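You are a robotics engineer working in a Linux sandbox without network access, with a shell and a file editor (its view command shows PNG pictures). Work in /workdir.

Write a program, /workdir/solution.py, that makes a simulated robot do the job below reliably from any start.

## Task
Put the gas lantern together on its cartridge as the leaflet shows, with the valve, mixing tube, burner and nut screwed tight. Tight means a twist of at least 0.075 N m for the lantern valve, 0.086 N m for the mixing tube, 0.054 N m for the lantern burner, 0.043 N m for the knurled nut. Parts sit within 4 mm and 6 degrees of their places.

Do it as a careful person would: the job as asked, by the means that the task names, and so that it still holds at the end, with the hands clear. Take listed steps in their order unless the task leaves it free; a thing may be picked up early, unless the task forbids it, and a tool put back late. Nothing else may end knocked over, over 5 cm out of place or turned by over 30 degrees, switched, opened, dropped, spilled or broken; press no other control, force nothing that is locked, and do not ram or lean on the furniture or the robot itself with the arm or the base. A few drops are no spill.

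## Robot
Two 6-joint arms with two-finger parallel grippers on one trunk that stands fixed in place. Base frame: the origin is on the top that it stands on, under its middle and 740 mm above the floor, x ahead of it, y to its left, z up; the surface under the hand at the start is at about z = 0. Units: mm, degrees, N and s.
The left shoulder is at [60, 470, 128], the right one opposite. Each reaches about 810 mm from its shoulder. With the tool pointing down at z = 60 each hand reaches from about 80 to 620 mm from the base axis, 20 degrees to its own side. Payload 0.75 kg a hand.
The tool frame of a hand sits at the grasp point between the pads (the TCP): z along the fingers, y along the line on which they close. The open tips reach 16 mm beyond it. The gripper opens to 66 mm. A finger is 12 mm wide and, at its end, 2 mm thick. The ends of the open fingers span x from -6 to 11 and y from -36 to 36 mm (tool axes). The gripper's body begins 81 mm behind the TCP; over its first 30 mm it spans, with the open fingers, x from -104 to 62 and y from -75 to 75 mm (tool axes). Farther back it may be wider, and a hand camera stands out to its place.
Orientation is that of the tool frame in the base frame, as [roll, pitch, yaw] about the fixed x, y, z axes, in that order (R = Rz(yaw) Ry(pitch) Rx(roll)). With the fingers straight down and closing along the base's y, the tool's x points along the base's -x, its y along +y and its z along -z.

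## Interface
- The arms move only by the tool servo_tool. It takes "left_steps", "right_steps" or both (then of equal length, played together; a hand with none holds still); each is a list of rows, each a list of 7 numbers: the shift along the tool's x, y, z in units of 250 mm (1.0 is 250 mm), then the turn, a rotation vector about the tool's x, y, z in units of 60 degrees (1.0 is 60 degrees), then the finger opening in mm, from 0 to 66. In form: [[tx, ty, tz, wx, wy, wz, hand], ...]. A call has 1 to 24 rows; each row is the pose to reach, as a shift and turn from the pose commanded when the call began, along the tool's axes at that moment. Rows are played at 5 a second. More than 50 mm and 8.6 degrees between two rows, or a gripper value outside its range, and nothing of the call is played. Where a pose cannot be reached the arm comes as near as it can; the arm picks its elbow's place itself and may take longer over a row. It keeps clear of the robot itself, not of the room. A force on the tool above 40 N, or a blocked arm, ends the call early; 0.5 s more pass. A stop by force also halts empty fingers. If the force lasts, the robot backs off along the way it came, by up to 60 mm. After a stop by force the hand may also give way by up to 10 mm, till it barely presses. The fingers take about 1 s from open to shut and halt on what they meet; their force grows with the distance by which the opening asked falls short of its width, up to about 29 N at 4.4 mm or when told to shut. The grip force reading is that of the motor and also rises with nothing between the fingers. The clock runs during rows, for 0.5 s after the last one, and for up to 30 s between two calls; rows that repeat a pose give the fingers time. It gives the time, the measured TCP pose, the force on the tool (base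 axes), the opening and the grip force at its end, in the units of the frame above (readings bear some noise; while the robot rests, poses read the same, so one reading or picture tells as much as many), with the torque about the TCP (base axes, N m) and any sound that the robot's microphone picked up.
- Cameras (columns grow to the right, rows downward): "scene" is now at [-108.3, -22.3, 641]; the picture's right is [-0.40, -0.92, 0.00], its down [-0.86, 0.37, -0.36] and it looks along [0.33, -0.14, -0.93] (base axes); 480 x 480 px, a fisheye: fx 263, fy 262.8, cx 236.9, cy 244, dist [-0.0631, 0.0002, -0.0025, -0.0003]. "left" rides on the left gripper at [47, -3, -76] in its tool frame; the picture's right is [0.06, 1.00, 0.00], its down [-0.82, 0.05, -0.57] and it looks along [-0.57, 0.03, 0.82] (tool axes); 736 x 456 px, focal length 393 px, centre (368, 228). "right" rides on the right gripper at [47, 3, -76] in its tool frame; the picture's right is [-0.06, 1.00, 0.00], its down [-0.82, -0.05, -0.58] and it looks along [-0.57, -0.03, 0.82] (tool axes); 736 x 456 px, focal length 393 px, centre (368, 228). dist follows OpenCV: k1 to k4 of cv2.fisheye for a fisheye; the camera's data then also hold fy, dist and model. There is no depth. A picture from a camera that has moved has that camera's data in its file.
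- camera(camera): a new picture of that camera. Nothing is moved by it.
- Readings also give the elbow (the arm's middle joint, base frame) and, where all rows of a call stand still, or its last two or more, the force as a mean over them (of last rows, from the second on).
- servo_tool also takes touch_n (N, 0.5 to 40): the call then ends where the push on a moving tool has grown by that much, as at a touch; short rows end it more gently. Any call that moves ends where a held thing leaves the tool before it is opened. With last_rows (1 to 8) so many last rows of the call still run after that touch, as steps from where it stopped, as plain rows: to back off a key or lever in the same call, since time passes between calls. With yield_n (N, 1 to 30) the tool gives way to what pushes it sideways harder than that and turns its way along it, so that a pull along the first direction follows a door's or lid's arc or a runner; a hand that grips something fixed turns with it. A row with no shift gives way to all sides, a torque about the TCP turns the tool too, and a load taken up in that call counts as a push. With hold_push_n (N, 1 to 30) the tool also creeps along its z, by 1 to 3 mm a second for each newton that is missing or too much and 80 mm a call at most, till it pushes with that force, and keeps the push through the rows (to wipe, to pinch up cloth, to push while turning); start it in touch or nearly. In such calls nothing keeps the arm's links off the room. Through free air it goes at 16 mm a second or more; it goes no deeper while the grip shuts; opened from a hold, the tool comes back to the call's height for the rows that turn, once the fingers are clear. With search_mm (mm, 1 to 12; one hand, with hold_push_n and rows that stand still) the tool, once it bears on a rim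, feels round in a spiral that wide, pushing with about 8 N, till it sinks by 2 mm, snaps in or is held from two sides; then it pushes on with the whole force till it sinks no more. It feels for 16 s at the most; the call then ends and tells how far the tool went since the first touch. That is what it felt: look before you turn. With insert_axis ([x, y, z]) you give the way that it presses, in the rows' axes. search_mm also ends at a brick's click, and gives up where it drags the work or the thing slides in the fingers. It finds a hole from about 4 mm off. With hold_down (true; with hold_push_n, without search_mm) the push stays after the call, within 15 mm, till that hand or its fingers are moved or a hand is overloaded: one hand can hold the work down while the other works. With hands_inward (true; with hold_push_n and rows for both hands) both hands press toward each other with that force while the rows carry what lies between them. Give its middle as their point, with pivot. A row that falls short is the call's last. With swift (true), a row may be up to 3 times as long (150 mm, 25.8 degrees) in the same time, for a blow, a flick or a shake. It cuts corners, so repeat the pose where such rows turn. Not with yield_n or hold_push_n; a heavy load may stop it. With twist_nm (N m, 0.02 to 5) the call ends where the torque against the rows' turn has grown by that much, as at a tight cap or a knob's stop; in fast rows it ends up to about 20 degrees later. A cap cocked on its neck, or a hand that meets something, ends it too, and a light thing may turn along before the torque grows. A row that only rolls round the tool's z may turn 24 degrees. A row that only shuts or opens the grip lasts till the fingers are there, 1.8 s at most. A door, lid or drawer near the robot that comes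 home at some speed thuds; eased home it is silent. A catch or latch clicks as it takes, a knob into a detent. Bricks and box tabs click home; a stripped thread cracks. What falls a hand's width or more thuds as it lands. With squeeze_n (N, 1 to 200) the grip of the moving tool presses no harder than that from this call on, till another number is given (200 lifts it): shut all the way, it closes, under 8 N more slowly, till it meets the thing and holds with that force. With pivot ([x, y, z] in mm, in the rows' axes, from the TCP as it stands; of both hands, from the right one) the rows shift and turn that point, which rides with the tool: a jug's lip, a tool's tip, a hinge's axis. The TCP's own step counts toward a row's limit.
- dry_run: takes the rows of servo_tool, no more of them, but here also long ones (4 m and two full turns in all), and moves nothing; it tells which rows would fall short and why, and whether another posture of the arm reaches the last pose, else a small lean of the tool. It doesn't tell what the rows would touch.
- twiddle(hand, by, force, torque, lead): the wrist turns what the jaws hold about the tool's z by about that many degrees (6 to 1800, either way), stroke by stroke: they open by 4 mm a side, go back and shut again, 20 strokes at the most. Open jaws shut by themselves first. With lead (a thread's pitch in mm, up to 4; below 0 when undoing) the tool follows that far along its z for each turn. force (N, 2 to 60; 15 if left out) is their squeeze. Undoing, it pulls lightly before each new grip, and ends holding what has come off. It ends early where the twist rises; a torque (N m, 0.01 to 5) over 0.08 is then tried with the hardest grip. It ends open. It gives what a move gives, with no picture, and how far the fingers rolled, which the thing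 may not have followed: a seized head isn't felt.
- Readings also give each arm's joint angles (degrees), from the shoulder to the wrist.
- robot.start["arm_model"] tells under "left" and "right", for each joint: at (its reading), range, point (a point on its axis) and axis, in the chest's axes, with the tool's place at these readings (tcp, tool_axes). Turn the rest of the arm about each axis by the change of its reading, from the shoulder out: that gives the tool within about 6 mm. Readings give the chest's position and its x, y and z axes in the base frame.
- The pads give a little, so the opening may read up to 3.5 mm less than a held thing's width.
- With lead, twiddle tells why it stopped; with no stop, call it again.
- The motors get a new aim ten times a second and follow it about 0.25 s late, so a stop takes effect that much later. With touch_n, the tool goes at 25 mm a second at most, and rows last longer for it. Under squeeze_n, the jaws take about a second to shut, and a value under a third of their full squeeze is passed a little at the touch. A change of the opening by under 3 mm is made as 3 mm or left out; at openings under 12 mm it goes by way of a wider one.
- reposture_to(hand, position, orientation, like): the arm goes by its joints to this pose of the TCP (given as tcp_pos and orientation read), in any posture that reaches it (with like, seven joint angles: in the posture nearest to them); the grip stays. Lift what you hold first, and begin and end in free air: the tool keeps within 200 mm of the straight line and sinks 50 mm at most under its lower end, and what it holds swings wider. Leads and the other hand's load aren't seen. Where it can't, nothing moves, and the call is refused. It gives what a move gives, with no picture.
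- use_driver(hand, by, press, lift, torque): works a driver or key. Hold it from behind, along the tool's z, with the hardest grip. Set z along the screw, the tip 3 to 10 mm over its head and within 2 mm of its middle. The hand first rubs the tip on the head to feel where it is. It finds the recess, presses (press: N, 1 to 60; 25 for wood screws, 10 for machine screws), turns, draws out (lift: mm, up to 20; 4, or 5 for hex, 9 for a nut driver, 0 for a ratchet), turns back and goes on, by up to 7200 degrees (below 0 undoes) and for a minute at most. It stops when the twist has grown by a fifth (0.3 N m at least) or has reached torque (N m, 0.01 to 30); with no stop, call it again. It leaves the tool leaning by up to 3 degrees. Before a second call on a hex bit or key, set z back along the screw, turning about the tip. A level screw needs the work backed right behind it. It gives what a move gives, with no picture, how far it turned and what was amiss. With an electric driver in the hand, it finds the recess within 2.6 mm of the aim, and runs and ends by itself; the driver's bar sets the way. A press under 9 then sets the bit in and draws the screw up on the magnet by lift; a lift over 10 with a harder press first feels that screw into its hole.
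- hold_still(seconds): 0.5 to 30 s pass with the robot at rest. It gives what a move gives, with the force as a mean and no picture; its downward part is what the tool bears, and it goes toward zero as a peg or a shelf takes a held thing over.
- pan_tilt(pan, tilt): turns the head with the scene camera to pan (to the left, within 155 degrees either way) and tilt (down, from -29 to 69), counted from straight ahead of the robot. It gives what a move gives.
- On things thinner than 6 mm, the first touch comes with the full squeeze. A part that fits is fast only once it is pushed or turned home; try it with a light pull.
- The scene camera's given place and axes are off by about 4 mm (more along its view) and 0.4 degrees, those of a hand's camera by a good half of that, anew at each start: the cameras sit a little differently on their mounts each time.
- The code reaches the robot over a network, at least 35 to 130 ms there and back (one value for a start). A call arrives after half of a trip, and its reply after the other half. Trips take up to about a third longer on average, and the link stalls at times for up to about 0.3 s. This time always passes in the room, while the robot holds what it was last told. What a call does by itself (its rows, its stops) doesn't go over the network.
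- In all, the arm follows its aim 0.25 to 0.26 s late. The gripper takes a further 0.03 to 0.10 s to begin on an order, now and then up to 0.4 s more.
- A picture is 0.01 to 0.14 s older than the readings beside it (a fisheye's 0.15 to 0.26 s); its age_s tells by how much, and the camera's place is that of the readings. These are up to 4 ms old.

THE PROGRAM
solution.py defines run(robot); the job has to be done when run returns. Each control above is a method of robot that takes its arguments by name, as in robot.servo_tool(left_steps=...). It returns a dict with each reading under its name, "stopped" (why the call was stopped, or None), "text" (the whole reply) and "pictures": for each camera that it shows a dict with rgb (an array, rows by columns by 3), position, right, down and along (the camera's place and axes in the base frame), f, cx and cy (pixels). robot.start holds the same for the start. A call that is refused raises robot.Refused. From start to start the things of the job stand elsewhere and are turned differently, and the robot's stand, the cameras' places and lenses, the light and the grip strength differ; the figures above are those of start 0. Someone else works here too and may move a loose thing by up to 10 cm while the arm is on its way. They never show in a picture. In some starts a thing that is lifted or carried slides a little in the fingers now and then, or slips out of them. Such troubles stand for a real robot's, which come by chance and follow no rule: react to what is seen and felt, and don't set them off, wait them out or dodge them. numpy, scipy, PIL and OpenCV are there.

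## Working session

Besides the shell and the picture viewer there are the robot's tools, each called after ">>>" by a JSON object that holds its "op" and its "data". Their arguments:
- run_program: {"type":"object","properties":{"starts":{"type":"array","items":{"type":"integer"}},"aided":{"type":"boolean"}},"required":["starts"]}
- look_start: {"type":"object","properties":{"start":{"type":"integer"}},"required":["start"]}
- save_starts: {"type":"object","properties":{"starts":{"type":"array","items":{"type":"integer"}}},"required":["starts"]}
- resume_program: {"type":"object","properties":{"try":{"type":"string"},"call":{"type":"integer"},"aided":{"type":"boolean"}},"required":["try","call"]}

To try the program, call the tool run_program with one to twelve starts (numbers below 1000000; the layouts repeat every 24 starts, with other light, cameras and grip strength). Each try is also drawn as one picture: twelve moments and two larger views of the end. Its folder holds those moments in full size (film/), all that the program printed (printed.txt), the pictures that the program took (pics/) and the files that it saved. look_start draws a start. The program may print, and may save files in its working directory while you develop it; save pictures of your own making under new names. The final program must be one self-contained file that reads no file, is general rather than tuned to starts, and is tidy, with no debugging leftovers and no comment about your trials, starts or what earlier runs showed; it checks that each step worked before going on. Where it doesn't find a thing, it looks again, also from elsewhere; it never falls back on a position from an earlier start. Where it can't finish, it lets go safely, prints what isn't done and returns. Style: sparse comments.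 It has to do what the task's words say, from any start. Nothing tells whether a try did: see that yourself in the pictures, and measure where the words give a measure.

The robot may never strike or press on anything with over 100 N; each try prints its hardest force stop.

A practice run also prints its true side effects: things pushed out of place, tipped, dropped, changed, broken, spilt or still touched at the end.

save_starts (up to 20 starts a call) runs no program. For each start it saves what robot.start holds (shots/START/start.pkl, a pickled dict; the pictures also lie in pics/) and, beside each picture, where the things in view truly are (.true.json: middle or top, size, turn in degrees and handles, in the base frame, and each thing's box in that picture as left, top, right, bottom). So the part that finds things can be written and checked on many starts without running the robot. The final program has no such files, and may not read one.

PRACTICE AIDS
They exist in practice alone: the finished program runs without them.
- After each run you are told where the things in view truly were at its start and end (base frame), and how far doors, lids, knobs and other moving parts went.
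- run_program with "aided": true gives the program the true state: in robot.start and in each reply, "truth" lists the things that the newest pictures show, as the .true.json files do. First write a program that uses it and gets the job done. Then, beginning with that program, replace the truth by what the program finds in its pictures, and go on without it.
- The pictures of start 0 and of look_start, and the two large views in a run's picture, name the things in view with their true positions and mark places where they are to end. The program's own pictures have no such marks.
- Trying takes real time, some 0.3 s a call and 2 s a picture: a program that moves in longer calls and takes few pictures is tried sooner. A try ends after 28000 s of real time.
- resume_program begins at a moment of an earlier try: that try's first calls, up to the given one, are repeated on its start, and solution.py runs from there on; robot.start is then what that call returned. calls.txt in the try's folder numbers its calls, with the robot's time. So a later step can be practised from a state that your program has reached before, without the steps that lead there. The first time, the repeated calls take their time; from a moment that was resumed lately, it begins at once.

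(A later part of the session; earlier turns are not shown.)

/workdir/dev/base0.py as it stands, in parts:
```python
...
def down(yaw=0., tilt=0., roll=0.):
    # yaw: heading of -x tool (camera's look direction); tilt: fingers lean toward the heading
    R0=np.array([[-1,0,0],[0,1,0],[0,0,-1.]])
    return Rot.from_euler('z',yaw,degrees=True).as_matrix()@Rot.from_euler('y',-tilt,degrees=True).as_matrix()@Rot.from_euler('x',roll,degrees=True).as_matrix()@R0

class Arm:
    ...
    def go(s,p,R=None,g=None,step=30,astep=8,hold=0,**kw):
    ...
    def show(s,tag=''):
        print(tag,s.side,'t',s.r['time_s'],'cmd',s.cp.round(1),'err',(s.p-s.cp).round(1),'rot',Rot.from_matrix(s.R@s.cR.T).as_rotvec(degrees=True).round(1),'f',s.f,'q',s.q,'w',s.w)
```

>>> {"op": "run_program", "data": {"starts": [21], "aided": true}}

```text
start 21: the program ran to its end; ended at 24 s after 26 calls; force stops 0; side effects: none; picture: runs/004_start21/film.png
truly, at the start (base frame, mm): globe seat middle [80.0, 293.0, 8.0], turned -64.0 degrees; mesh mantle middle [295.0, 290.0, 15.0], turned -59.0 degrees; wire guard middle [263.0, -171.0, 36.0], turned -87.0 degrees; glass globe middle [281.0, -306.0, 50.0], turned -86.0 degrees; heat shield middle [175.0, -139.0, 7.0], turned -90.0 degrees; lantern hood middle [55.0, -270.0, 13.0], turned -95.0 degrees; lantern valve middle [55.0, 177.0, 22.0], turned -71.0 degrees; mixing tube middle [281.0, 71.0, 28.0], turned -99.0 degrees; lantern burner middle [383.0, 183.0, 47.0], turned -107.0 degrees; knurled nut middle [149.0, -241.0, 10.0], turned -85.0 degrees; lantern leaflet middle [447.0, -197.0, 133.0], turned -84.0 degrees; gas cartridge middle [178.0, 0.0, 48.0], turned -90.0 degrees; jet holder middle [128.0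, 188.0, 6.0], turned -99.0 degrees
truly, at the end (base frame, mm): globe seat middle [80.0, 293.0, 8.0], turned -64.0 degrees; mesh mantle middle [295.0, 290.0, 15.0], turned -59.0 degrees; wire guard middle [263.0, -171.0, 36.0], turned -87.0 degrees; heat shield middle [175.0, -139.0, 7.0], turned -90.0 degrees; lantern hood middle [55.0, -270.0, 13.0], turned -95.0 degrees; lantern valve middle [55.0, 177.0, 22.0], turned -71.0 degrees; mixing tube middle [281.0, 71.0, 28.0], turned -99.0 degrees; lantern burner middle [383.0, 183.0, 47.0], turned -107.0 degrees; knurled nut middle [149.0, -241.0, 10.0], turned -85.0 degrees; gas cartridge middle [178.0, 0.0, 48.0], turned -90.0 degrees; lantern leaflet middle [447.0, -197.0, 133.0], turned -84.0 degrees; jet holder middle [128.0, 188.0, 6.0], turned -99.0 degrees
0.   84.4 -56.3  76.3  88.5] w 65.9
 right t 19.2 cmd [ 297. -337.  200.] err [0.1 1.7 1.7] rot [-0.1 -0.7 -0.2] f [0.6 4.4 1. ] q [ 62.  -37.1   0.  144.3 -59.8  57.6  89.4] w 65.9
 right t 20.5 cmd [ 297. -247.  200.] err [-2.3 -4.1  0.5] rot [-0.1 -0.5  0. ] f [ 0.  -4.6 -1.2] q [ 72.3 -20.    0.  132.8 -61.6  63.2 100.3] w 65.9
 right t 22.0 cmd [ 297. -147.  200.] err [-0.7 -3.7  0.4] rot [-0.2 -0.8 -0. ] f [ 0.2 -5.2 -1.2] q [ 77.5  -1.6   0.  114.5 -60.9  67.5 102.9] w 65.9
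 right t 23.5 cmd [297. -57. 200.] err [ 1.5 -2.6 -1.1] rot [-0.2 -0.8 -0. ] f [-0.4 -5.6 -1.7] q [ 79.9  14.3   0.   93.7 -58.9  72.   99.5] w 65.9
taken dict_keys(['stopped', 'text', 'taken', 'truth', 'pictures'])
[{'name': 'globe seat', 'centre': [80.0, 293.0, 8.0], 'size': [84.0, 84.0, 15.0], 'yaw': -64.0, 'tilt': 0, 'foot_top_z': [0.0, 15.0]}, {'name': 'mesh mantle', 'centre': [295.0, 290.0, 15.0], 'size': [28.0, 28.0, 30.0], 'yaw': -59.0, 'tilt': 0, 'foot_top_z': [0.0, 30.0]}, {'name': 'wire guard', 'centre': [263.0, -171.0, 36.0], 'size': [76.0, 76.0, 72.0], 'yaw': -87.0, 'tilt': 0, 'foot_top_z': [0.0, 72.0]}, {'name': 'glass globe', 'centre': [281.0, -306.0, 50.0], 'size': [60.0, 60.0, 100.0], 'yaw': -86.0, 'tilt': 0, 'foot_top_z': [0.0, 100.0]}, {'name': 'heat shield', 'centre': [175.0, -139.0, 7.0], 'size': [66.0, 66.0, 14.0], 'yaw': -90.0, 'tilt': 0, 'foot_top_z': [0.0, 14.0]}, {'name': 'lantern hood', 'centre': [55.0, -270.0, 13.0], 'size': [94.0, 94.0, 25.0], 'yaw': -95.0, 'tilt': 0, 'foot_top_z': [0.0, 25.0]}, {'name': 'lantern valve', 'centre': [55.0, 177.0, 22.0], 'size': [32.0, 51.0, 44.0], 'yaw': -71.0, 'tilt': 0, 'foot_top_z': [0.0, 44.0]}, {'name': 'mixing tube', 'centre': [281.0, 71.0, 28.0], 'size': [28.0, 28.0, 55.0], 'yaw': -99.0, 'tilt': 0, 'foot_top_z': [0.0, 55.0]}, {'name': 'lantern burner', 'centre': [383.0, 183.0, 47.0], 'size': [24.0, 24.0, 94.0], 'yaw': -107.0, 'tilt': 0, 'foot_top_z': [0.0, 94.0]}, {'name': 'knurled nut', 'centre': [149.0, -241.0, 10.0], 'size': [26.0, 26.0, 20.0], 'yaw': -85.0, 'tilt': 0, 'foot_top_z': [0.0, 20.0]}, {'name': 'gas cartridge', 'centre': [178.0, 0.0, 48.0], 'size': [135.0, 131.0, 95.0], 'yaw': -90.0, 'tilt': 0, 'foot_top_z': [0.0, 95.0]}, {'name': 'lantern leaflet', 'centre': [447.0, -197.0, 133.0], 'size':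 [420.0, 193.0, 265.0], 'yaw': -84.0, 'tilt': 0, 'foot_top_z': [0.0, 265.0]}, {'name': 'jet holder', 'centre': [128.0, 188.0, 6.0], 'size': [44.0, 44.0, 12.0], 'yaw': -99.0, 'tilt': 0, 'foot_top_z': [0.0, 12.0]}]
```

```bash
cd /workdir/runs/004_start21; ls . pics film; cat calls.txt | head -30; cat printed.txt | cut -c1-300 | head -60
```

```text
.:
calls.txt
film
film.png
pics
printed.txt
solution.py

film:
00_0s.png
01_0s.png
02_5s.png
03_5s.png
04_5s.png
05_12s.png
06_12s.png
07_19s.png
08_19s.png
09_19s.png
10_24s.png
11_24s.png

pics:
000_left.json
000_left.png
000_right.json
000_right.png
000_scene.json
000_scene.png
005_right.json
005_right.png
007_right.json
007_right.png
009_right.json
009_right.png
011_right.json
011_right.png
014_right.json
014_right.png
016_right.json
016_right.png
018_right.json
018_right.png
020_right.json
020_right.png
023_right.json
023_right.png
025_right.json
025_right.png
027_right.json
027_right.png
029_right.json
029_right.png
1 2.2 s servo_tool
2 4.0 s servo_tool
3 5.4 s servo_tool
4 5.5 s camera
5 6.7 s servo_tool
6 6.7 s camera
7 8.1 s servo_tool
8 8.2 s camera
9 9.6 s servo_tool
10 9.7 s camera
11 12.3 s servo_tool
12 12.4 s camera
13 13.6 s servo_tool
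14 13.7 s camera
15 15.1 s servo_tool
16 15.2 s camera
17 16.6 s servo_tool
18 16.6 s camera
19 19.2 s servo_tool
20 19.3 s camera
21 20.5 s servo_tool
22 20.6 s camera
23 22.0 s servo_tool
24 22.1 s camera
25 23.5 s servo_tool
26 23.6 s camera
dict_keys(['stopped', 'text', 'time_s', 'left_tcp_pos', 'left_orientation', 'left_ft_force', 'left_wrist_torque', 'left_gripper_width', 'left_gripper_force', 'left_joint angles', 'left_elbow', 'right_tcp_pos', 'right_orientation', 'right_ft_force', 'right_wrist_torque', 'right_gripper_width', 'right
time_s: 2.2
left_tcp_pos: [301.1, 299.1, 257.7]
left_orientation: [179.2, -1.2, 179.9]
left_ft_force: [4.8, -3.4, 2.8]
left_wrist_torque: [0.1, 0.09, 0.05]
left_gripper_width: 65.9
left_gripper_force: 0.0
left_joint angles: [35.3, -11.0, 0.0, 96.5, 0.1, 95.9, 35.1]
left_elbow: [61.0, 469.0, 434.0]
right_tcp_pos: [406.8, -314.7, 241.8]
right_orientation: [-179.8, -0.6, -179.9]
right_ft_force: [-0.6, -0.3, -1.1]
right_wrist_torque: [-0.04, -0.03, -0.04]
right_gripper_width: 65.9
right_gripper_force: 0.1
right_joint angles: [24.1, 4.5, 0.0, 81.8, 0.1, 94.4, 23.9]
right_elbow: [136.1, -436.0, 422.0]
left joints allow a turn about the tool's z of: [210.0, -140.0]
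chest position: [-0.1, 0.0, 127.9]
chest axes: [[1.0, 0.0, 0.0], [0.0, 1.0, 0.0], [0.0, 0.0, 1.0]]
head pan, tilt: [8.6, 53.6]
dict_keys(['stopped', 'text', 'time_s', 'left_tcp_pos', 'left_orientation', 'left_ft_force', 'left_wrist_torque', 'left_gripper_width', 'left_gripper_force', 'left_joint angles', 'left_elbow', 'right_tcp_pos', 'right_orientation', 'right_ft_force', 'right_wrist_torque', 'right_gripper_width', 'right
 right t 4.0 cmd [ 280. -250.  330.] err [ 0.9  3.7 -2.2] rot [-0.4 -0.2  0.1] f [2.3 4.  2.6] q [ 61.8 -18.2   0.   94.9 -26.4  88.4  58.7] w 65.9
 right t 5.4 cmd [ 336. -337.  330.] err [-2.6  3.  -0.9] rot [-0.1  0.4  0.1] f [2.1 3.6 3.2] q [ 50.8 -34.9   0.  117.8 -44.6  63.8  58.7] w 65.9
 right t 6.7 cmd [ 336. -247.  330.] err [-3.2 -3.3 -1. ] rot [ 0.  -0.4  0.1] f [-0.2 -4.3 -3.7] q [ 63.7 -21.6   0.  109.  -51.6  70.2  72. ] w 65.9
 right t 8.1 cmd [ 336. -147.  330.] err [-3.  -3.4 -0.8] rot [-0.3 -0.5  0.1] f [-0.3 -5.7 -3.9] q [ 71.3  -4.1   0.   92.  -53.5  76.   77. ] w 65.9
 right t 9.6 cmd [336. -57. 330.] err [-3.  -0.7 -1.2] rot [-0.2 -0.6 -0. ] f [-0.8 -6.7 -4.1] q [ 75.3  13.7   0.   69.3 -53.7  82.2  75.6] w 65.9
 right t 12.3 cmd [ 315. -337.  260.] err [-2.   3.7  1.8] rot [-0.1 -0.6 -0.2] f [1.  4.5 2.4] q [ 57.3 -37.5   0.  132.8 -53.1  60.5  74.7] w 65.9
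 right t 13.6 cmd [ 315. -247.  260.] err [-1.9 -3.2 -0.7] rot [-0.1 -0.4 -0.1] f [ 0.3 -4.5 -2.6] q [ 68.1 -22.1   0.  122.9 -56.7  66.   86.5] w 65.9
 right t 15.1 cmd [ 315. -147.  260.] err [ 0.5 -4.3  1. ] rot [-0.3 -0.7  0.1] f [-0.6 -4.5 -2.3] q [ 74.2  -4.2   0.  105.4 -57.3  70.9  90.2] w 65.9
 right t 16.6 cmd [315. -57. 260.] err [-0.7 -2.8  0.4] rot [-0.3 -0.7 -0.1] f [-1.9 -6.1 -2.3] q [ 77.7  12.4   0.   84.4 -56.3  76.3  88.5] w 65.9
 right t 19.2 cmd [ 297. -337.  200.] err [0.1 1.7 1.7] rot [-0.1 -0.7 -0.2] f [0.6 4.4 1. ] q [ 62.  -37.1   0.  144.3 -59.8  57.6  89.4] w 65.9
 right t 20.5 cmd [ 297. -247.  200.] err [-2.3 -4.1  0.5] rot [-0.1 -0.5  0. ] f [ 0.  -4.6 -1.2] q [ 72.3 -20.    0.  132.8 -61.6  63.2 100.3] w 65.9
 right t 22.0 cmd [ 297. -147.  200.] err [-0.7 -3.7  0.4] rot [-0.2 -0.8 -0. ] f [ 0.2 -5.2 -1.2] q [ 77.5  -1.6   0.  114.5 -60.9  67.5 102.9] w 65.9
 right t 23.5 cmd [297. -57. 200.] err [ 1.5 -2.6 -1.1] rot [-0.2 -0.8 -0. ] f [-0.4 -5.6 -1.7] q [ 79.9  14.3   0.   93.7 -58.9  72.   99.5] w 65.9
taken dict_keys(['stopped', 'text', 'taken', 'truth', 'pictures'])
[{'name': 'globe seat', 'centre': [80.0, 293.0, 8.0], 'size': [84.0, 84.0, 15.0], 'yaw': -64.0, 'tilt': 0, 'foot_top_z': [0.0, 15.0]}, {'name': 'mesh mantle', 'centre': [295.0, 290.0, 15.0], 'size': [28.0, 28.0, 30.0], 'yaw': -59.0, 'tilt': 0, 'foot_top_z': [0.0, 30.0]}, {'name': 'wire guard', 'cent
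```

View /workdir/runs/004_start21/film.png

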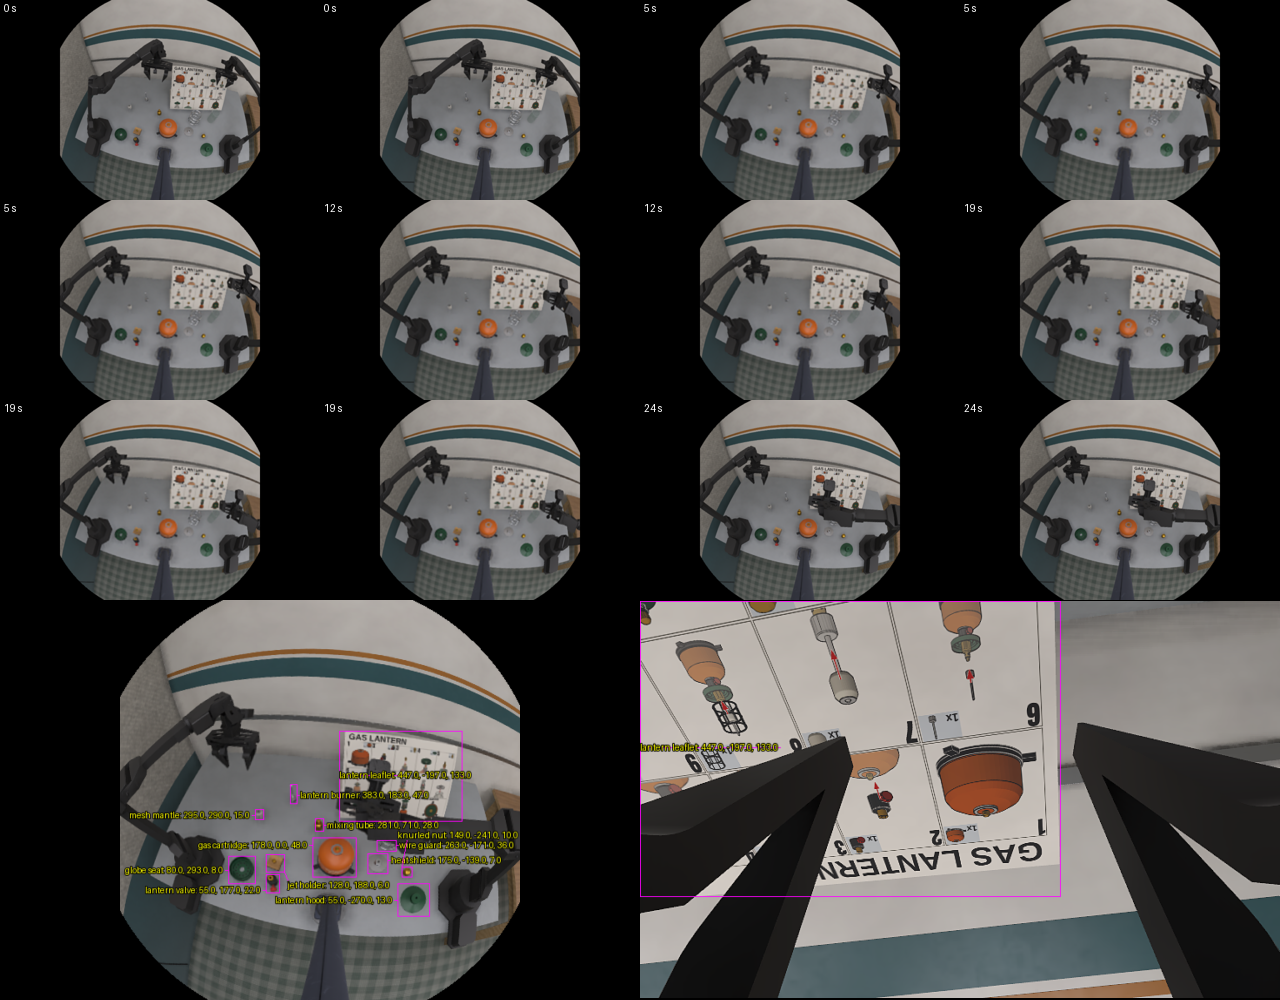

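```bash
cd /workdir; cat > dev/e2.py <<'EOF'
def run(robot):
    L=Arm(robot,'left'); R=Arm(robot,'right')
    T={t['name']:t for t in robot.start['truth']}
    r=L.go([300,300,260])
    R.go([280,-250,330],down(0,30)); R.show()
    c=np.array(T['lantern leaflet']['centre'])
    for z in (235,165,110):
        for y in (-140,-50,50,140):
            R.go([c[0]-75+(z-200)*0.45-y*0.1,c[1]+y,z+ (0 if z>120 else 10)],down(0,35 if z>120 else 25)); R.show()
            r=robot.camera(camera='right')
EOF
cat dev/base0.py dev/e2.py > solution.py
```

```text
(no output)
```

>>> {"op": "run_program", "data": {"starts": [21], "aided": true}}

```text
start 21: the program ran to its end; ended at 25 s after 26 calls; force stops 0; side effects: none; picture: runs/005_start21/film.png
truly, at the start (base frame, mm): globe seat middle [80.0, 293.0, 8.0], turned -64.0 degrees; mesh mantle middle [295.0, 290.0, 15.0], turned -59.0 degrees; wire guard middle [263.0, -171.0, 36.0], turned -87.0 degrees; glass globe middle [281.0, -306.0, 50.0], turned -86.0 degrees; heat shield middle [175.0, -139.0, 7.0], turned -90.0 degrees; lantern hood middle [55.0, -270.0, 13.0], turned -95.0 degrees; lantern valve middle [55.0, 177.0, 22.0], turned -71.0 degrees; mixing tube middle [281.0, 71.0, 28.0], turned -99.0 degrees; lantern burner middle [383.0, 183.0, 47.0], turned -107.0 degrees; knurled nut middle [149.0, -241.0, 10.0], turned -85.0 degrees; lantern leaflet middle [447.0, -197.0, 133.0], turned -84.0 degrees; gas cartridge middle [178.0, 0.0, 48.0], turned -90.0 degrees; jet holder middle [128.0, 188.0, 6.0], turned -99.0 degrees
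truly, at the end (base frame, mm): globe seat middle [80.0, 293.0, 8.0], turned -64.0 degrees; mesh mantle middle [295.0, 290.0, 15.0], turned -59.0 degrees; wire guard middle [263.0, -171.0, 36.0], turned -87.0 degrees; glass globe middle [281.0, -306.0, 50.0], turned -86.0 degrees; heat shield middle [175.0, -139.0, 7.0], turned -90.0 degrees; lantern hood middle [55.0, -270.0, 13.0], turned -95.0 degrees; lantern valve middle [55.0, 177.0, 22.0], turned -71.0 degrees; mixing tube middle [281.0, 71.0, 28.0], turned -99.0 degrees; lantern burner middle [383.0, 183.0, 47.0], turned -107.0 degrees; knurled nut middle [149.0, -241.0, 10.0], turned -85.0 degrees; gas cartridge middle [178.0, 0.0, 48.0], turned -90.0 degrees; lantern leaflet middle [447.0, -197.0, 133.0], turned -84.0 degrees; jet holder middle [128.0, 188.0, 6.0], turned -99.0 degrees
 right t 4.0 cmd [ 280. -250.  330.] err [ 0.9  3.6 -2.1] rot [-0.4 -0.2  0.1] f [2.3 4.2 4. ] q [ 61.8 -18.2   0.   94.9 -26.4  88.4  58.7] w 65.9
 right t 5.8 cmd [ 401.7 -337.   235. ] err [-2.3  0.3  6.4] rot [ 0.2 -0.6 -0.1] f [0.5 0.2 2.9] q [ 30.8 -18.6   0.  113.8 -21.2  55.   38.5] w 65.9
 right t 7.3 cmd [ 392.8 -247.   235. ] err [-2.2 -4.3  1.2] rot [-0.2 -0.2 -0. ] f [-3.2 -3.4 -3.4] q [ 45.5  -9.5   0.  106.  -28.3  60.6  54.6] w 65.9
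 right t 8.7 cmd [ 382.8 -147.   235. ] err [-2.4 -3.9 -0.3] rot [-0.3 -0.2 -0. ] f [-2.3 -5.3 -2.4] q [ 57.4   4.2   0.   90.6 -31.7  68.1  64.8] w 65.9
 right t 10.2 cmd [373.8 -57.  235. ] err [-2.2 -1.9 -0.8] rot [-0.6 -0.2  0.1] f [-2.8 -7.1 -3. ] q [ 64.6  19.7   0.   69.  -32.5  77.2  67.6] w 65.9
 right t 12.9 cmd [ 370.2 -337.   165. ] err [-0.6  3.3 -0.5] rot [-0.6  0.2 -0.1] f [4.3 3.  1.4] q [ 35.2 -19.2   0.  129.2 -28.7  44.5  51.2] w 65.9
 right t 14.4 cmd [ 361.2 -247.   165. ] err [-1.6 -3.5  0.2] rot [-0.2 -0.2 -0.2] f [-2.2 -3.2 -1.9] q [ 50.  -10.    0.  120.6 -34.9  50.9  68.1] w 65.9
 right t 15.9 cmd [ 351.2 -147.   165. ] err [ 1.1 -4.6  1.6] rot [-0.4 -0.3 -0.1] f [-2.  -5.3 -0.9] q [ 61.    4.    0.  104.2 -36.4  59.   76.6] w 65.9
 right t 17.4 cmd [342.2 -57.  165. ] err [-0.1 -3.2  0.5] rot [-0.7 -0.5  0. ] f [-2.3 -6.9 -2.6] q [ 68.   18.4   0.   84.2 -35.9  67.5  78.9] w 65.9
 right t 20.0 cmd [ 345.5 -337.   120. ] err [ 0.8  1.1 -0.4] rot [-0.5 -0.1 -0. ] f [ 3.7  3.8 -0.1] q [ 34.  -16.2   0.  132.4 -20.2  44.6  45.9] w 65.9
 right t 21.5 cmd [ 336.5 -247.   120. ] err [-2.  -4.   2.2] rot [-0.1 -0.4 -0.1] f [-1.9 -3.4 -2. ] q [ 49.3  -7.6   0.  123.3 -25.2  50.   63.3] w 65.9
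 right t 23.0 cmd [ 326.5 -147.   120. ] err [-0.5 -3.6  1. ] rot [-0.3 -0.4 -0.1] f [-1.7 -5.1 -1.1] q [ 60.6   6.3   0.  106.9 -26.6  57.   73.4] w 65.9
 right t 24.5 cmd [317.5 -57.  120. ] err [ 2.  -3.1 -0.6] rot [-0.5 -0.6  0. ] f [-1.9 -5.8 -1.7] q [ 67.2  20.3   0.   86.9 -26.2  65.2  76.6] w 65.9
```

```bash
cd /workdir; python3 -c "
from PIL import Image
import glob
fs=sorted(glob.glob('runs/005_start21/pics/*_right.png'))[1:]
for k in range(3):
    im=Image.new('RGB',(736*2,456*2))
    for i in range(4):
        im.paste(Image.open(fs[k*4+3-i]).rotate(180),((i%2)*736,(i//2)*456))
    im.save(f'pics/leaf{k}.png')
"
```

```text
(no output)
```

View /workdir/pics/leaf0.png

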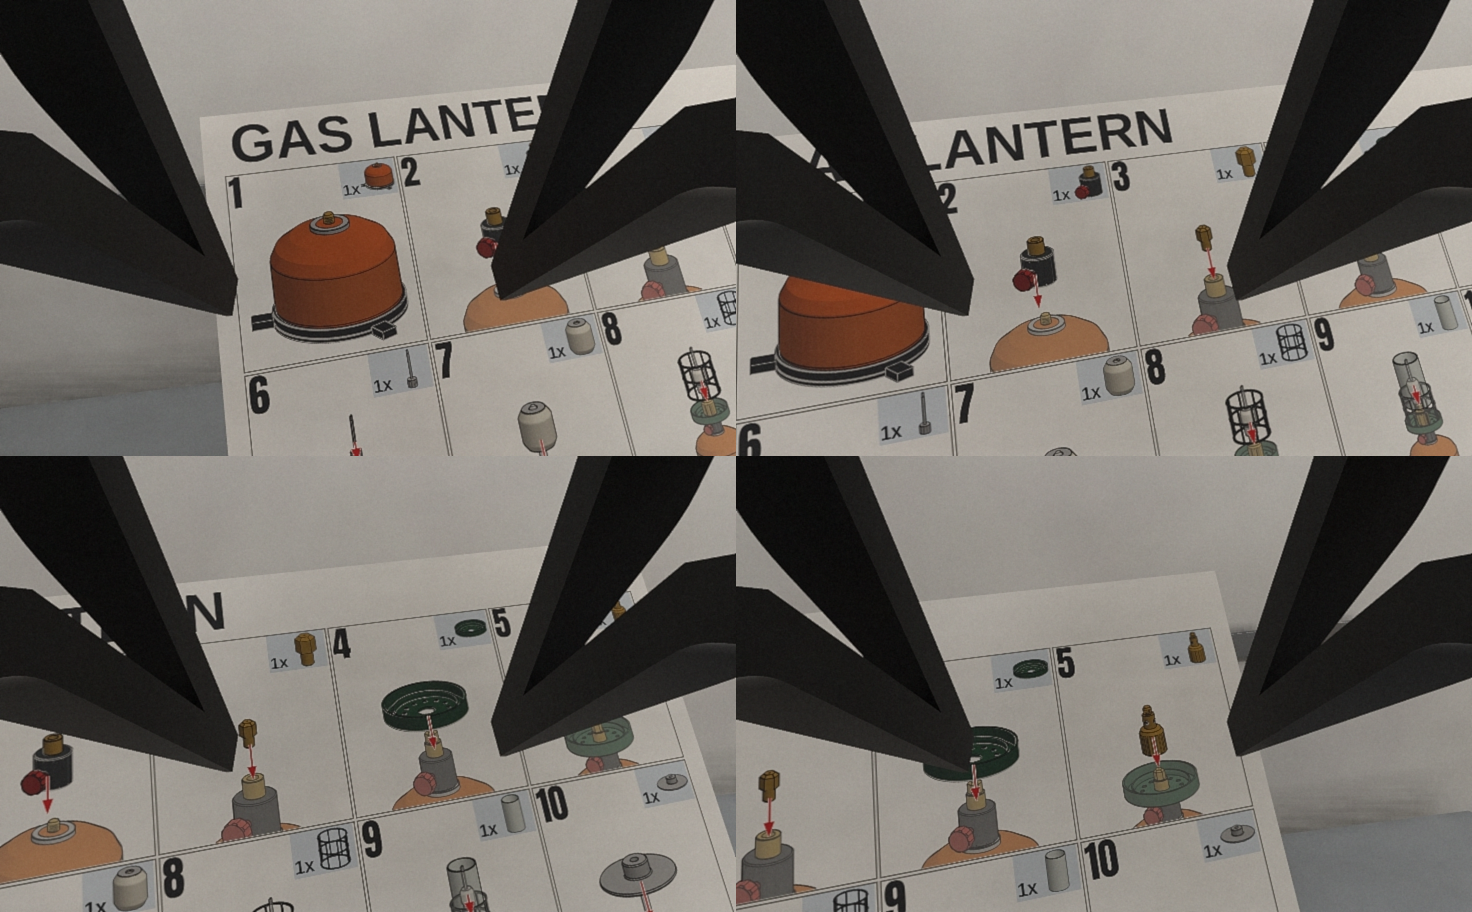

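View /workdir/pics/leaf1.png

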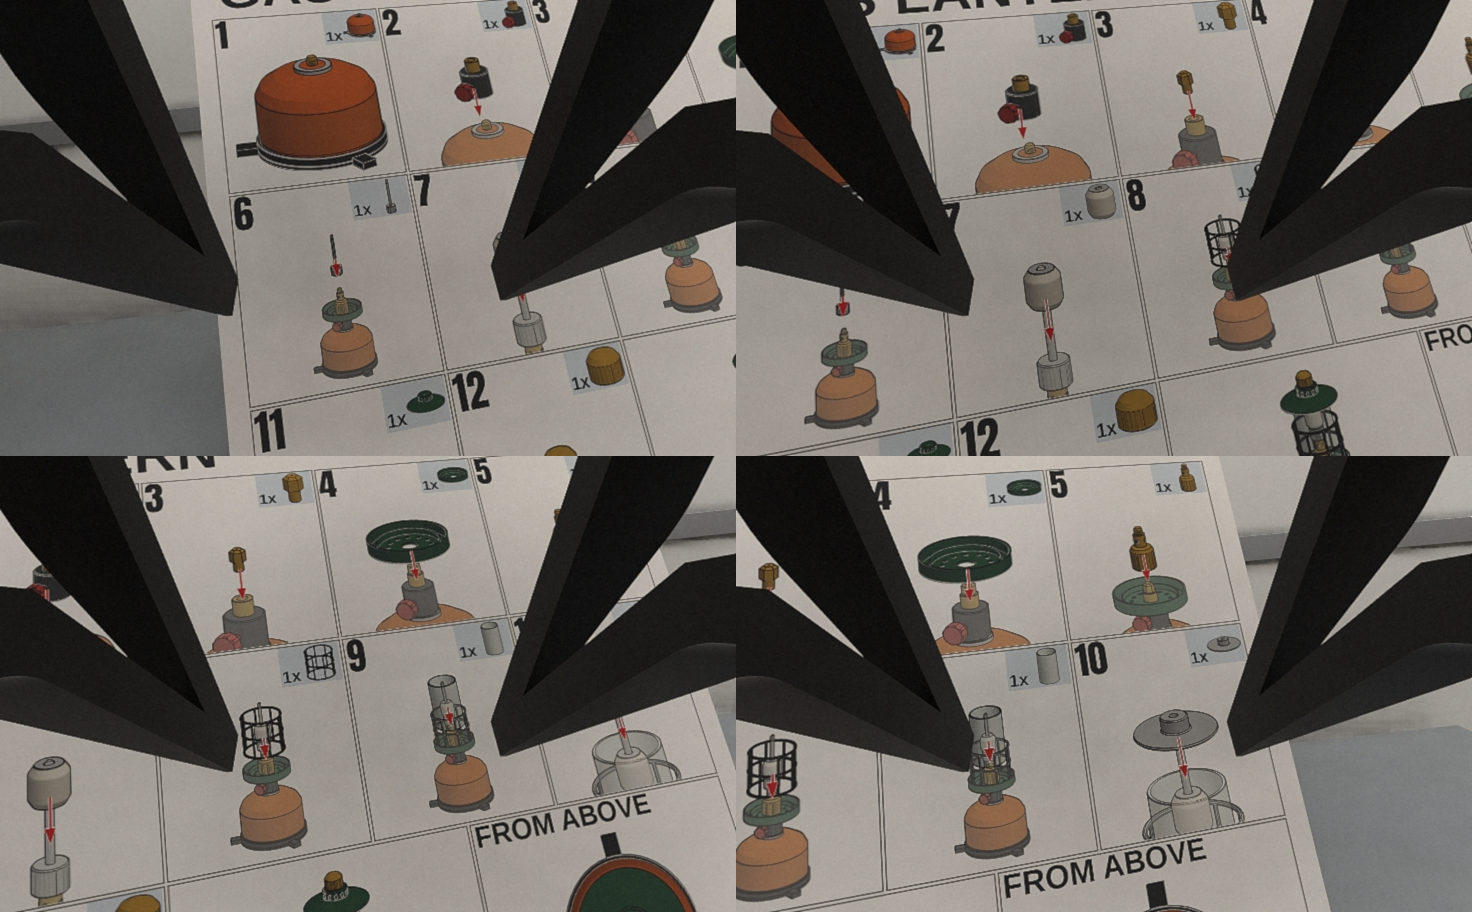

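View /workdir/pics/leaf2.png

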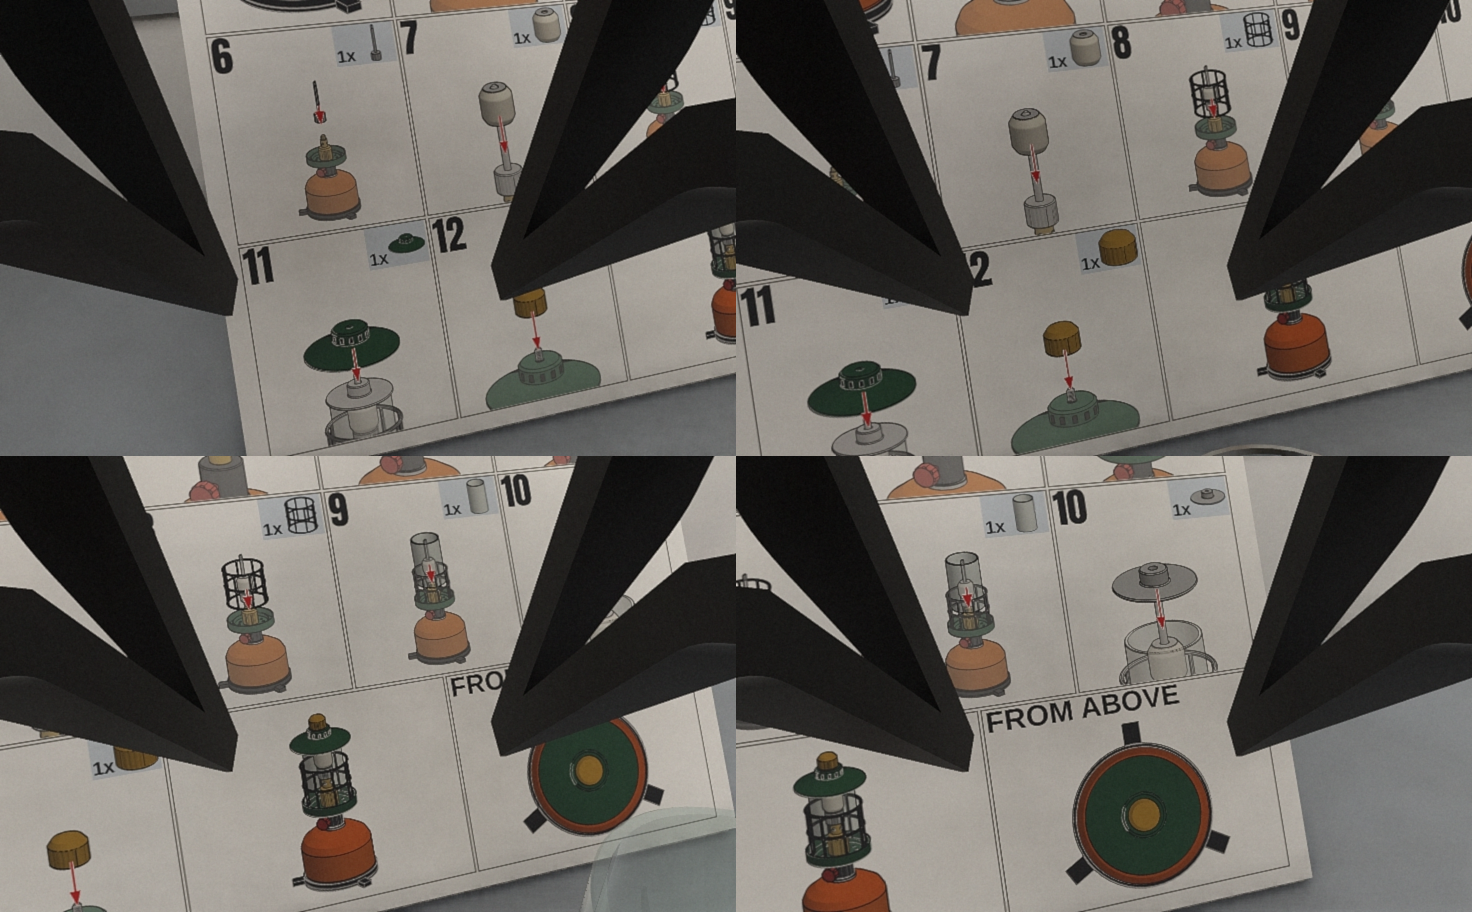

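```bash
cd /workdir; cat > dev/e3.py <<'EOF'
def run(robot):
    A={'left':Arm(robot,'left'),'right':Arm(robot,'right')}
    T={t['name']:t for t in robot.start['truth']}
    A['left'].go([300,300,260]); A['right'].go([250,-300,260])
    for side,names in (('left',['globe seat','lantern valve','jet holder','mesh mantle','lantern burner','mixing tube','gas cartridge']),('right',['lantern hood','knurled nut','heat shield','wire guard','glass globe'])):
        a=A[side]; sh=np.array([60,470 if side=='left' else -470])
        for n in names:
            t=T[n]; c=np.array(t['centre']); top=t['foot_top_z'][1]
            if n=='jet holder': top=25
            d=c[:2]-sh; hd=np.degrees(np.arctan2(d[1],d[0]))
            a.go([a.cp[0],a.cp[1],200],down(hd)); a.go([c[0],c[1],200],down(hd))
            for tilt,back in ((0,70),(0,22),(35,25)):
                if tilt and (np.linalg.norm(d)<270 or n in('glass globe',)): continue
                R=down(hd,tilt); 
                p=np.array([c[0],c[1],top])-R[:,2]*back
                if tilt: p=np.array([c[0],c[1],max(top*0.75,32)])-R[:,2]*(back+t['size'][0]*0.4)+[0,0,10]
                if n=='gas cartridge' and tilt: p=np.array([c[0],c[1],100])-R[:,2]*35
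                a.go(p,R,hold=1); a.show(n)
                robot.camera(camera=side)
        a.go([a.cp[0],a.cp[1],220],down(hd)); a.go([300,300 if side=='left' else -300,260],down(0))
EOF
cat dev/base0.py dev/e3.py > solution.py
```

```text
(no output)
```

>>> {"op": "run_program", "data": {"starts": [21], "aided": true}}

```text
start 21: the program ran to its end; ended at 104 s after 94 calls; force stops 0; side effects: none; picture: runs/006_start21/film.png
truly, at the start (base frame, mm): globe seat middle [80.0, 293.0, 8.0], turned -64.0 degrees; mesh mantle middle [295.0, 290.0, 15.0], turned -59.0 degrees; wire guard middle [263.0, -171.0, 36.0], turned -87.0 degrees; glass globe middle [281.0, -306.0, 50.0], turned -86.0 degrees; heat shield middle [175.0, -139.0, 7.0], turned -90.0 degrees; lantern hood middle [55.0, -270.0, 13.0], turned -95.0 degrees; lantern valve middle [55.0, 177.0, 22.0], turned -71.0 degrees; mixing tube middle [281.0, 71.0, 28.0], turned -99.0 degrees; lantern burner middle [383.0, 183.0, 47.0], turned -107.0 degrees; knurled nut middle [149.0, -241.0, 10.0], turned -85.0 degrees; lantern leaflet middle [447.0, -197.0, 133.0], turned -84.0 degrees; gas cartridge middle [178.0, 0.0, 48.0], turned -90.0 degrees; jet holder middle [128.0, 188.0, 6.0], turned -99.0 degrees
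truly, at the end (base frame, mm): globe seat middle [80.0, 293.0, 8.0], turned -64.0 degrees; mesh mantle middle [295.0, 290.0, 15.0], turned -59.0 degrees; wire guard middle [263.0, -171.0, 36.0], turned -87.0 degrees; glass globe middle [281.0, -306.0, 50.0], turned -86.0 degrees; heat shield middle [175.0, -139.0, 7.0], turned -90.0 degrees; lantern hood middle [55.0, -270.0, 13.0], turned -95.0 degrees; lantern valve middle [55.0, 177.0, 22.0], turned -71.0 degrees; mixing tube middle [281.0, 71.0, 28.0], turned -99.0 degrees; lantern burner middle [383.0, 183.0, 47.0], turned -107.0 degrees; knurled nut middle [149.0, -241.0, 10.0], turned -85.0 degrees; lantern leaflet middle [447.0, -197.0, 133.0], turned -84.0 degrees; jet holder middle [128.0, 188.0, 6.0], turned -99.0 degrees; gas cartridge middle [178.0, 0.0, 48.0], turned -90.0 degrees
1.3   4.9   0.  122.1  -1.4  19.1   1.5] w 65.9
gas cartridge left t 57.3 cmd [178.  -0. 165.] err [ 0.6 -0.8  5.9] rot [-0.3 -0.5  0. ] f [ 0.6 -3.2  2.8] q [76.  25.8  0.  64.4 -0.4 89.4  0.1] w 65.9
gas cartridge left t 58.5 cmd [178.  -0. 117.] err [ 0.9 -1.1  6.9] rot [-0.6 -0.6 -0.1] f [-0.2 -1.4  2.5] q [76.  26.5  0.  72.3 -0.5 80.5  0.1] w 65.9
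gas cartridge left t 60.4 cmd [173.1  19.5 128.7] err [-0.2 -0.1 -9. ] rot [ 1.4 -0.2  0. ] f [ 1.2 -6.6 -0.4] q [ 76.2   5.1   0.  111.7  -1.3  29.5   1.1] w 65.9
lantern hood right t 71.5 cmd [  55. -270.   95.] err [0.5 1.6 1.6] rot [ 0.3 -1.  -0. ] f [0.4 0.8 3.2] q [ 92.3 -24.4   0.  140.   -1.1  64.2   1.3] w 65.9
lantern hood right t 72.9 cmd [  55. -270.   47.] err [1.9 1.7 1.3] rot [ 0.4 -1.  -0. ] f [-0.7  0.2  3.2] q [ 91.9 -18.1   0.  145.9  -1.3  52.    1.3] w 65.9
knurled nut right t 77.7 cmd [ 149. -241.   90.] err [0.3 1.5 3.8] rot [ 0.4 -1.  -0.2] f [0.5 0.1 3.5] q [ 69.4 -15.1   0.  132.9  -0.9  61.5   1.2] w 65.9
knurled nut right t 79.0 cmd [ 149. -241.   42.] err [0.8 1.9 3.1] rot [ 0.4 -1.  -0.1] f [0.2 0.9 2.8] q [ 69.4  -8.9   0.  137.9  -1.1  50.3   1.4] w 65.9
heat shield right t 84.0 cmd [ 175. -139.   84.] err [1.  1.8 5.4] rot [-0.  -0.9 -0.1] f [0.1 1.5 3.1] q [ 71.3   4.5   0.  111.9  -1.   63.4   1. ] w 65.9
heat shield right t 85.3 cmd [ 175. -139.   36.] err [1.1 1.6 4. ] rot [-0.  -0.9 -0.1] f [ 0.4 -0.1  2.3] q [ 71.3   9.4   0.  116.3  -1.1  54.1   1.2] w 65.9
heat shield right t 87.3 cmd [ 165.3 -166.8   84.1] err [ 1.9 -1.2 -2.9] rot [-1.  -0.4 -0.1] f [1.7 4.5 0.5] q [ 70.8 -16.2   0.  144.7  -2.   17.4   1.5] w 65.9
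wire guard right t 91.8 cmd [ 263. -171.  142.] err [1.6 0.7 4.8] rot [-0.1 -1.   0.2] f [-0.5  1.3  2.8] q [ 56.2   2.3   0.  102.9  -0.9  74.3   0.4] w 65.9
wire guard right t 93.1 cmd [ 263. -171.   94.] err [1.6 0.7 4.7] rot [-0.  -0.9  0.3] f [0.4 2.  1.8] q [ 56.1   5.4   0.  108.8  -0.9  65.4   0.4] w 65.9
wire guard right t 95.0 cmd [ 245.2 -197.3  109.4] err [ 1.3 -0.2 -2.2] rot [-0.7 -0.2 -0. ] f [ 2.9  4.  -0.2] q [ 55.9 -18.2   0.  140.4  -1.2  23.3   0.8] w 65.9
glass globe right t 99.3 cmd [ 281. -306.  170.] err [0.8 0.9 2.8] rot [ 0.1 -0.8  0.2] f [1.4 1.7 2.9] q [ 3.690e+01 -1.490e+01  0.000e+00  1.166e+02 -4.000e-01  7.770e+01
  1.000e-01] w 65.9
glass globe right t 100.6 cmd [ 281. -306.  122.] err [0.1 0.2 4.1] rot [ 0.2 -1.   0.3] f [0.  0.1 3.2] q [ 3.690e+01 -1.270e+01  0.000e+00  1.238e+02 -4.000e-01  6.800e+01
  1.000e-01] w 65.9
```

```bash
cd /workdir; cat > dev/sheet.py <<'EOF'
import sys,glob
from PIL import Image, ImageDraw
def sheet(fs,out,cols=2,crop=None,scale=1):
    ims=[Image.open(f).convert('RGB') for f in fs]
    if crop: ims=[i.crop(crop) for i in ims]
    if scale!=1: ims=[i.resize((int(i.width*scale),int(i.height*scale)),Image.LANCZOS) for i in ims]
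    w=max(i.width for i in ims);h=max(i.height for i in ims)
    S=Image.new('RGB',(w*cols,h*((len(ims)+cols-1)//cols)))
    for k,(i,f) in enumerate(zip(ims,fs)):
        S.paste(i,((k%cols)*w,(k//cols)*h)); ImageDraw.Draw(S).text(((k%cols)*w+3,(k//cols)*h+3),f.split('/')[-1],fill=(255,255,0))
    S.save(out)
if __name__=='__main__':
    import argparse
    a=argparse.ArgumentParser(); a.add_argument('fs',nargs='+'); a.add_argument('-o',default='pics/s.png'); a.add_argument('-c',type=int,default=2); a.add_argument('--crop',type=int,nargs=4); a.add_argument('-s',type=float,default=1)
    a=a.parse_args(); sheet(a.fs,a.o,a.c,a.crop,a.s)
EOF
ls runs/006_start21/pics/*.png | xargs -n1 basename | tr '\n' ' '; 
python3 dev/sheet.py $(ls runs/006_start21/pics/*_left.png | sed -n 2,10p) -c 3 --crop 168 0 568 330 -s 1.3 -o pics/a.png
python3 dev/sheet.py $(ls runs/006_start21/pics/*_left.png | sed -n 11,22p) -c 4 --crop 168 0 568 330 -s 1.1 -o pics/b.png
python3 dev/sheet.py $(ls runs/006_start21/pics/*_right.png | sed -n 2,13p) -c 4 --crop 168 0 568 330 -s 1.1 -o pics/c.png
```

```text
000_left.png 000_right.png 000_scene.png 007_left.png 010_left.png 014_left.png 017_left.png 019_left.png 024_left.png 026_left.png 028_left.png 033_left.png 035_left.png 038_left.png 042_left.png 045_left.png 047_left.png 052_left.png 054_left.png 056_left.png 061_left.png 063_left.png 066_left.png 073_right.png 075_right.png 080_right.png 083_right.png 088_right.png 090_right.png 092_right.png 097_right.png 099_right.png 102_right.png 106_right.png 109_right.png 
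```

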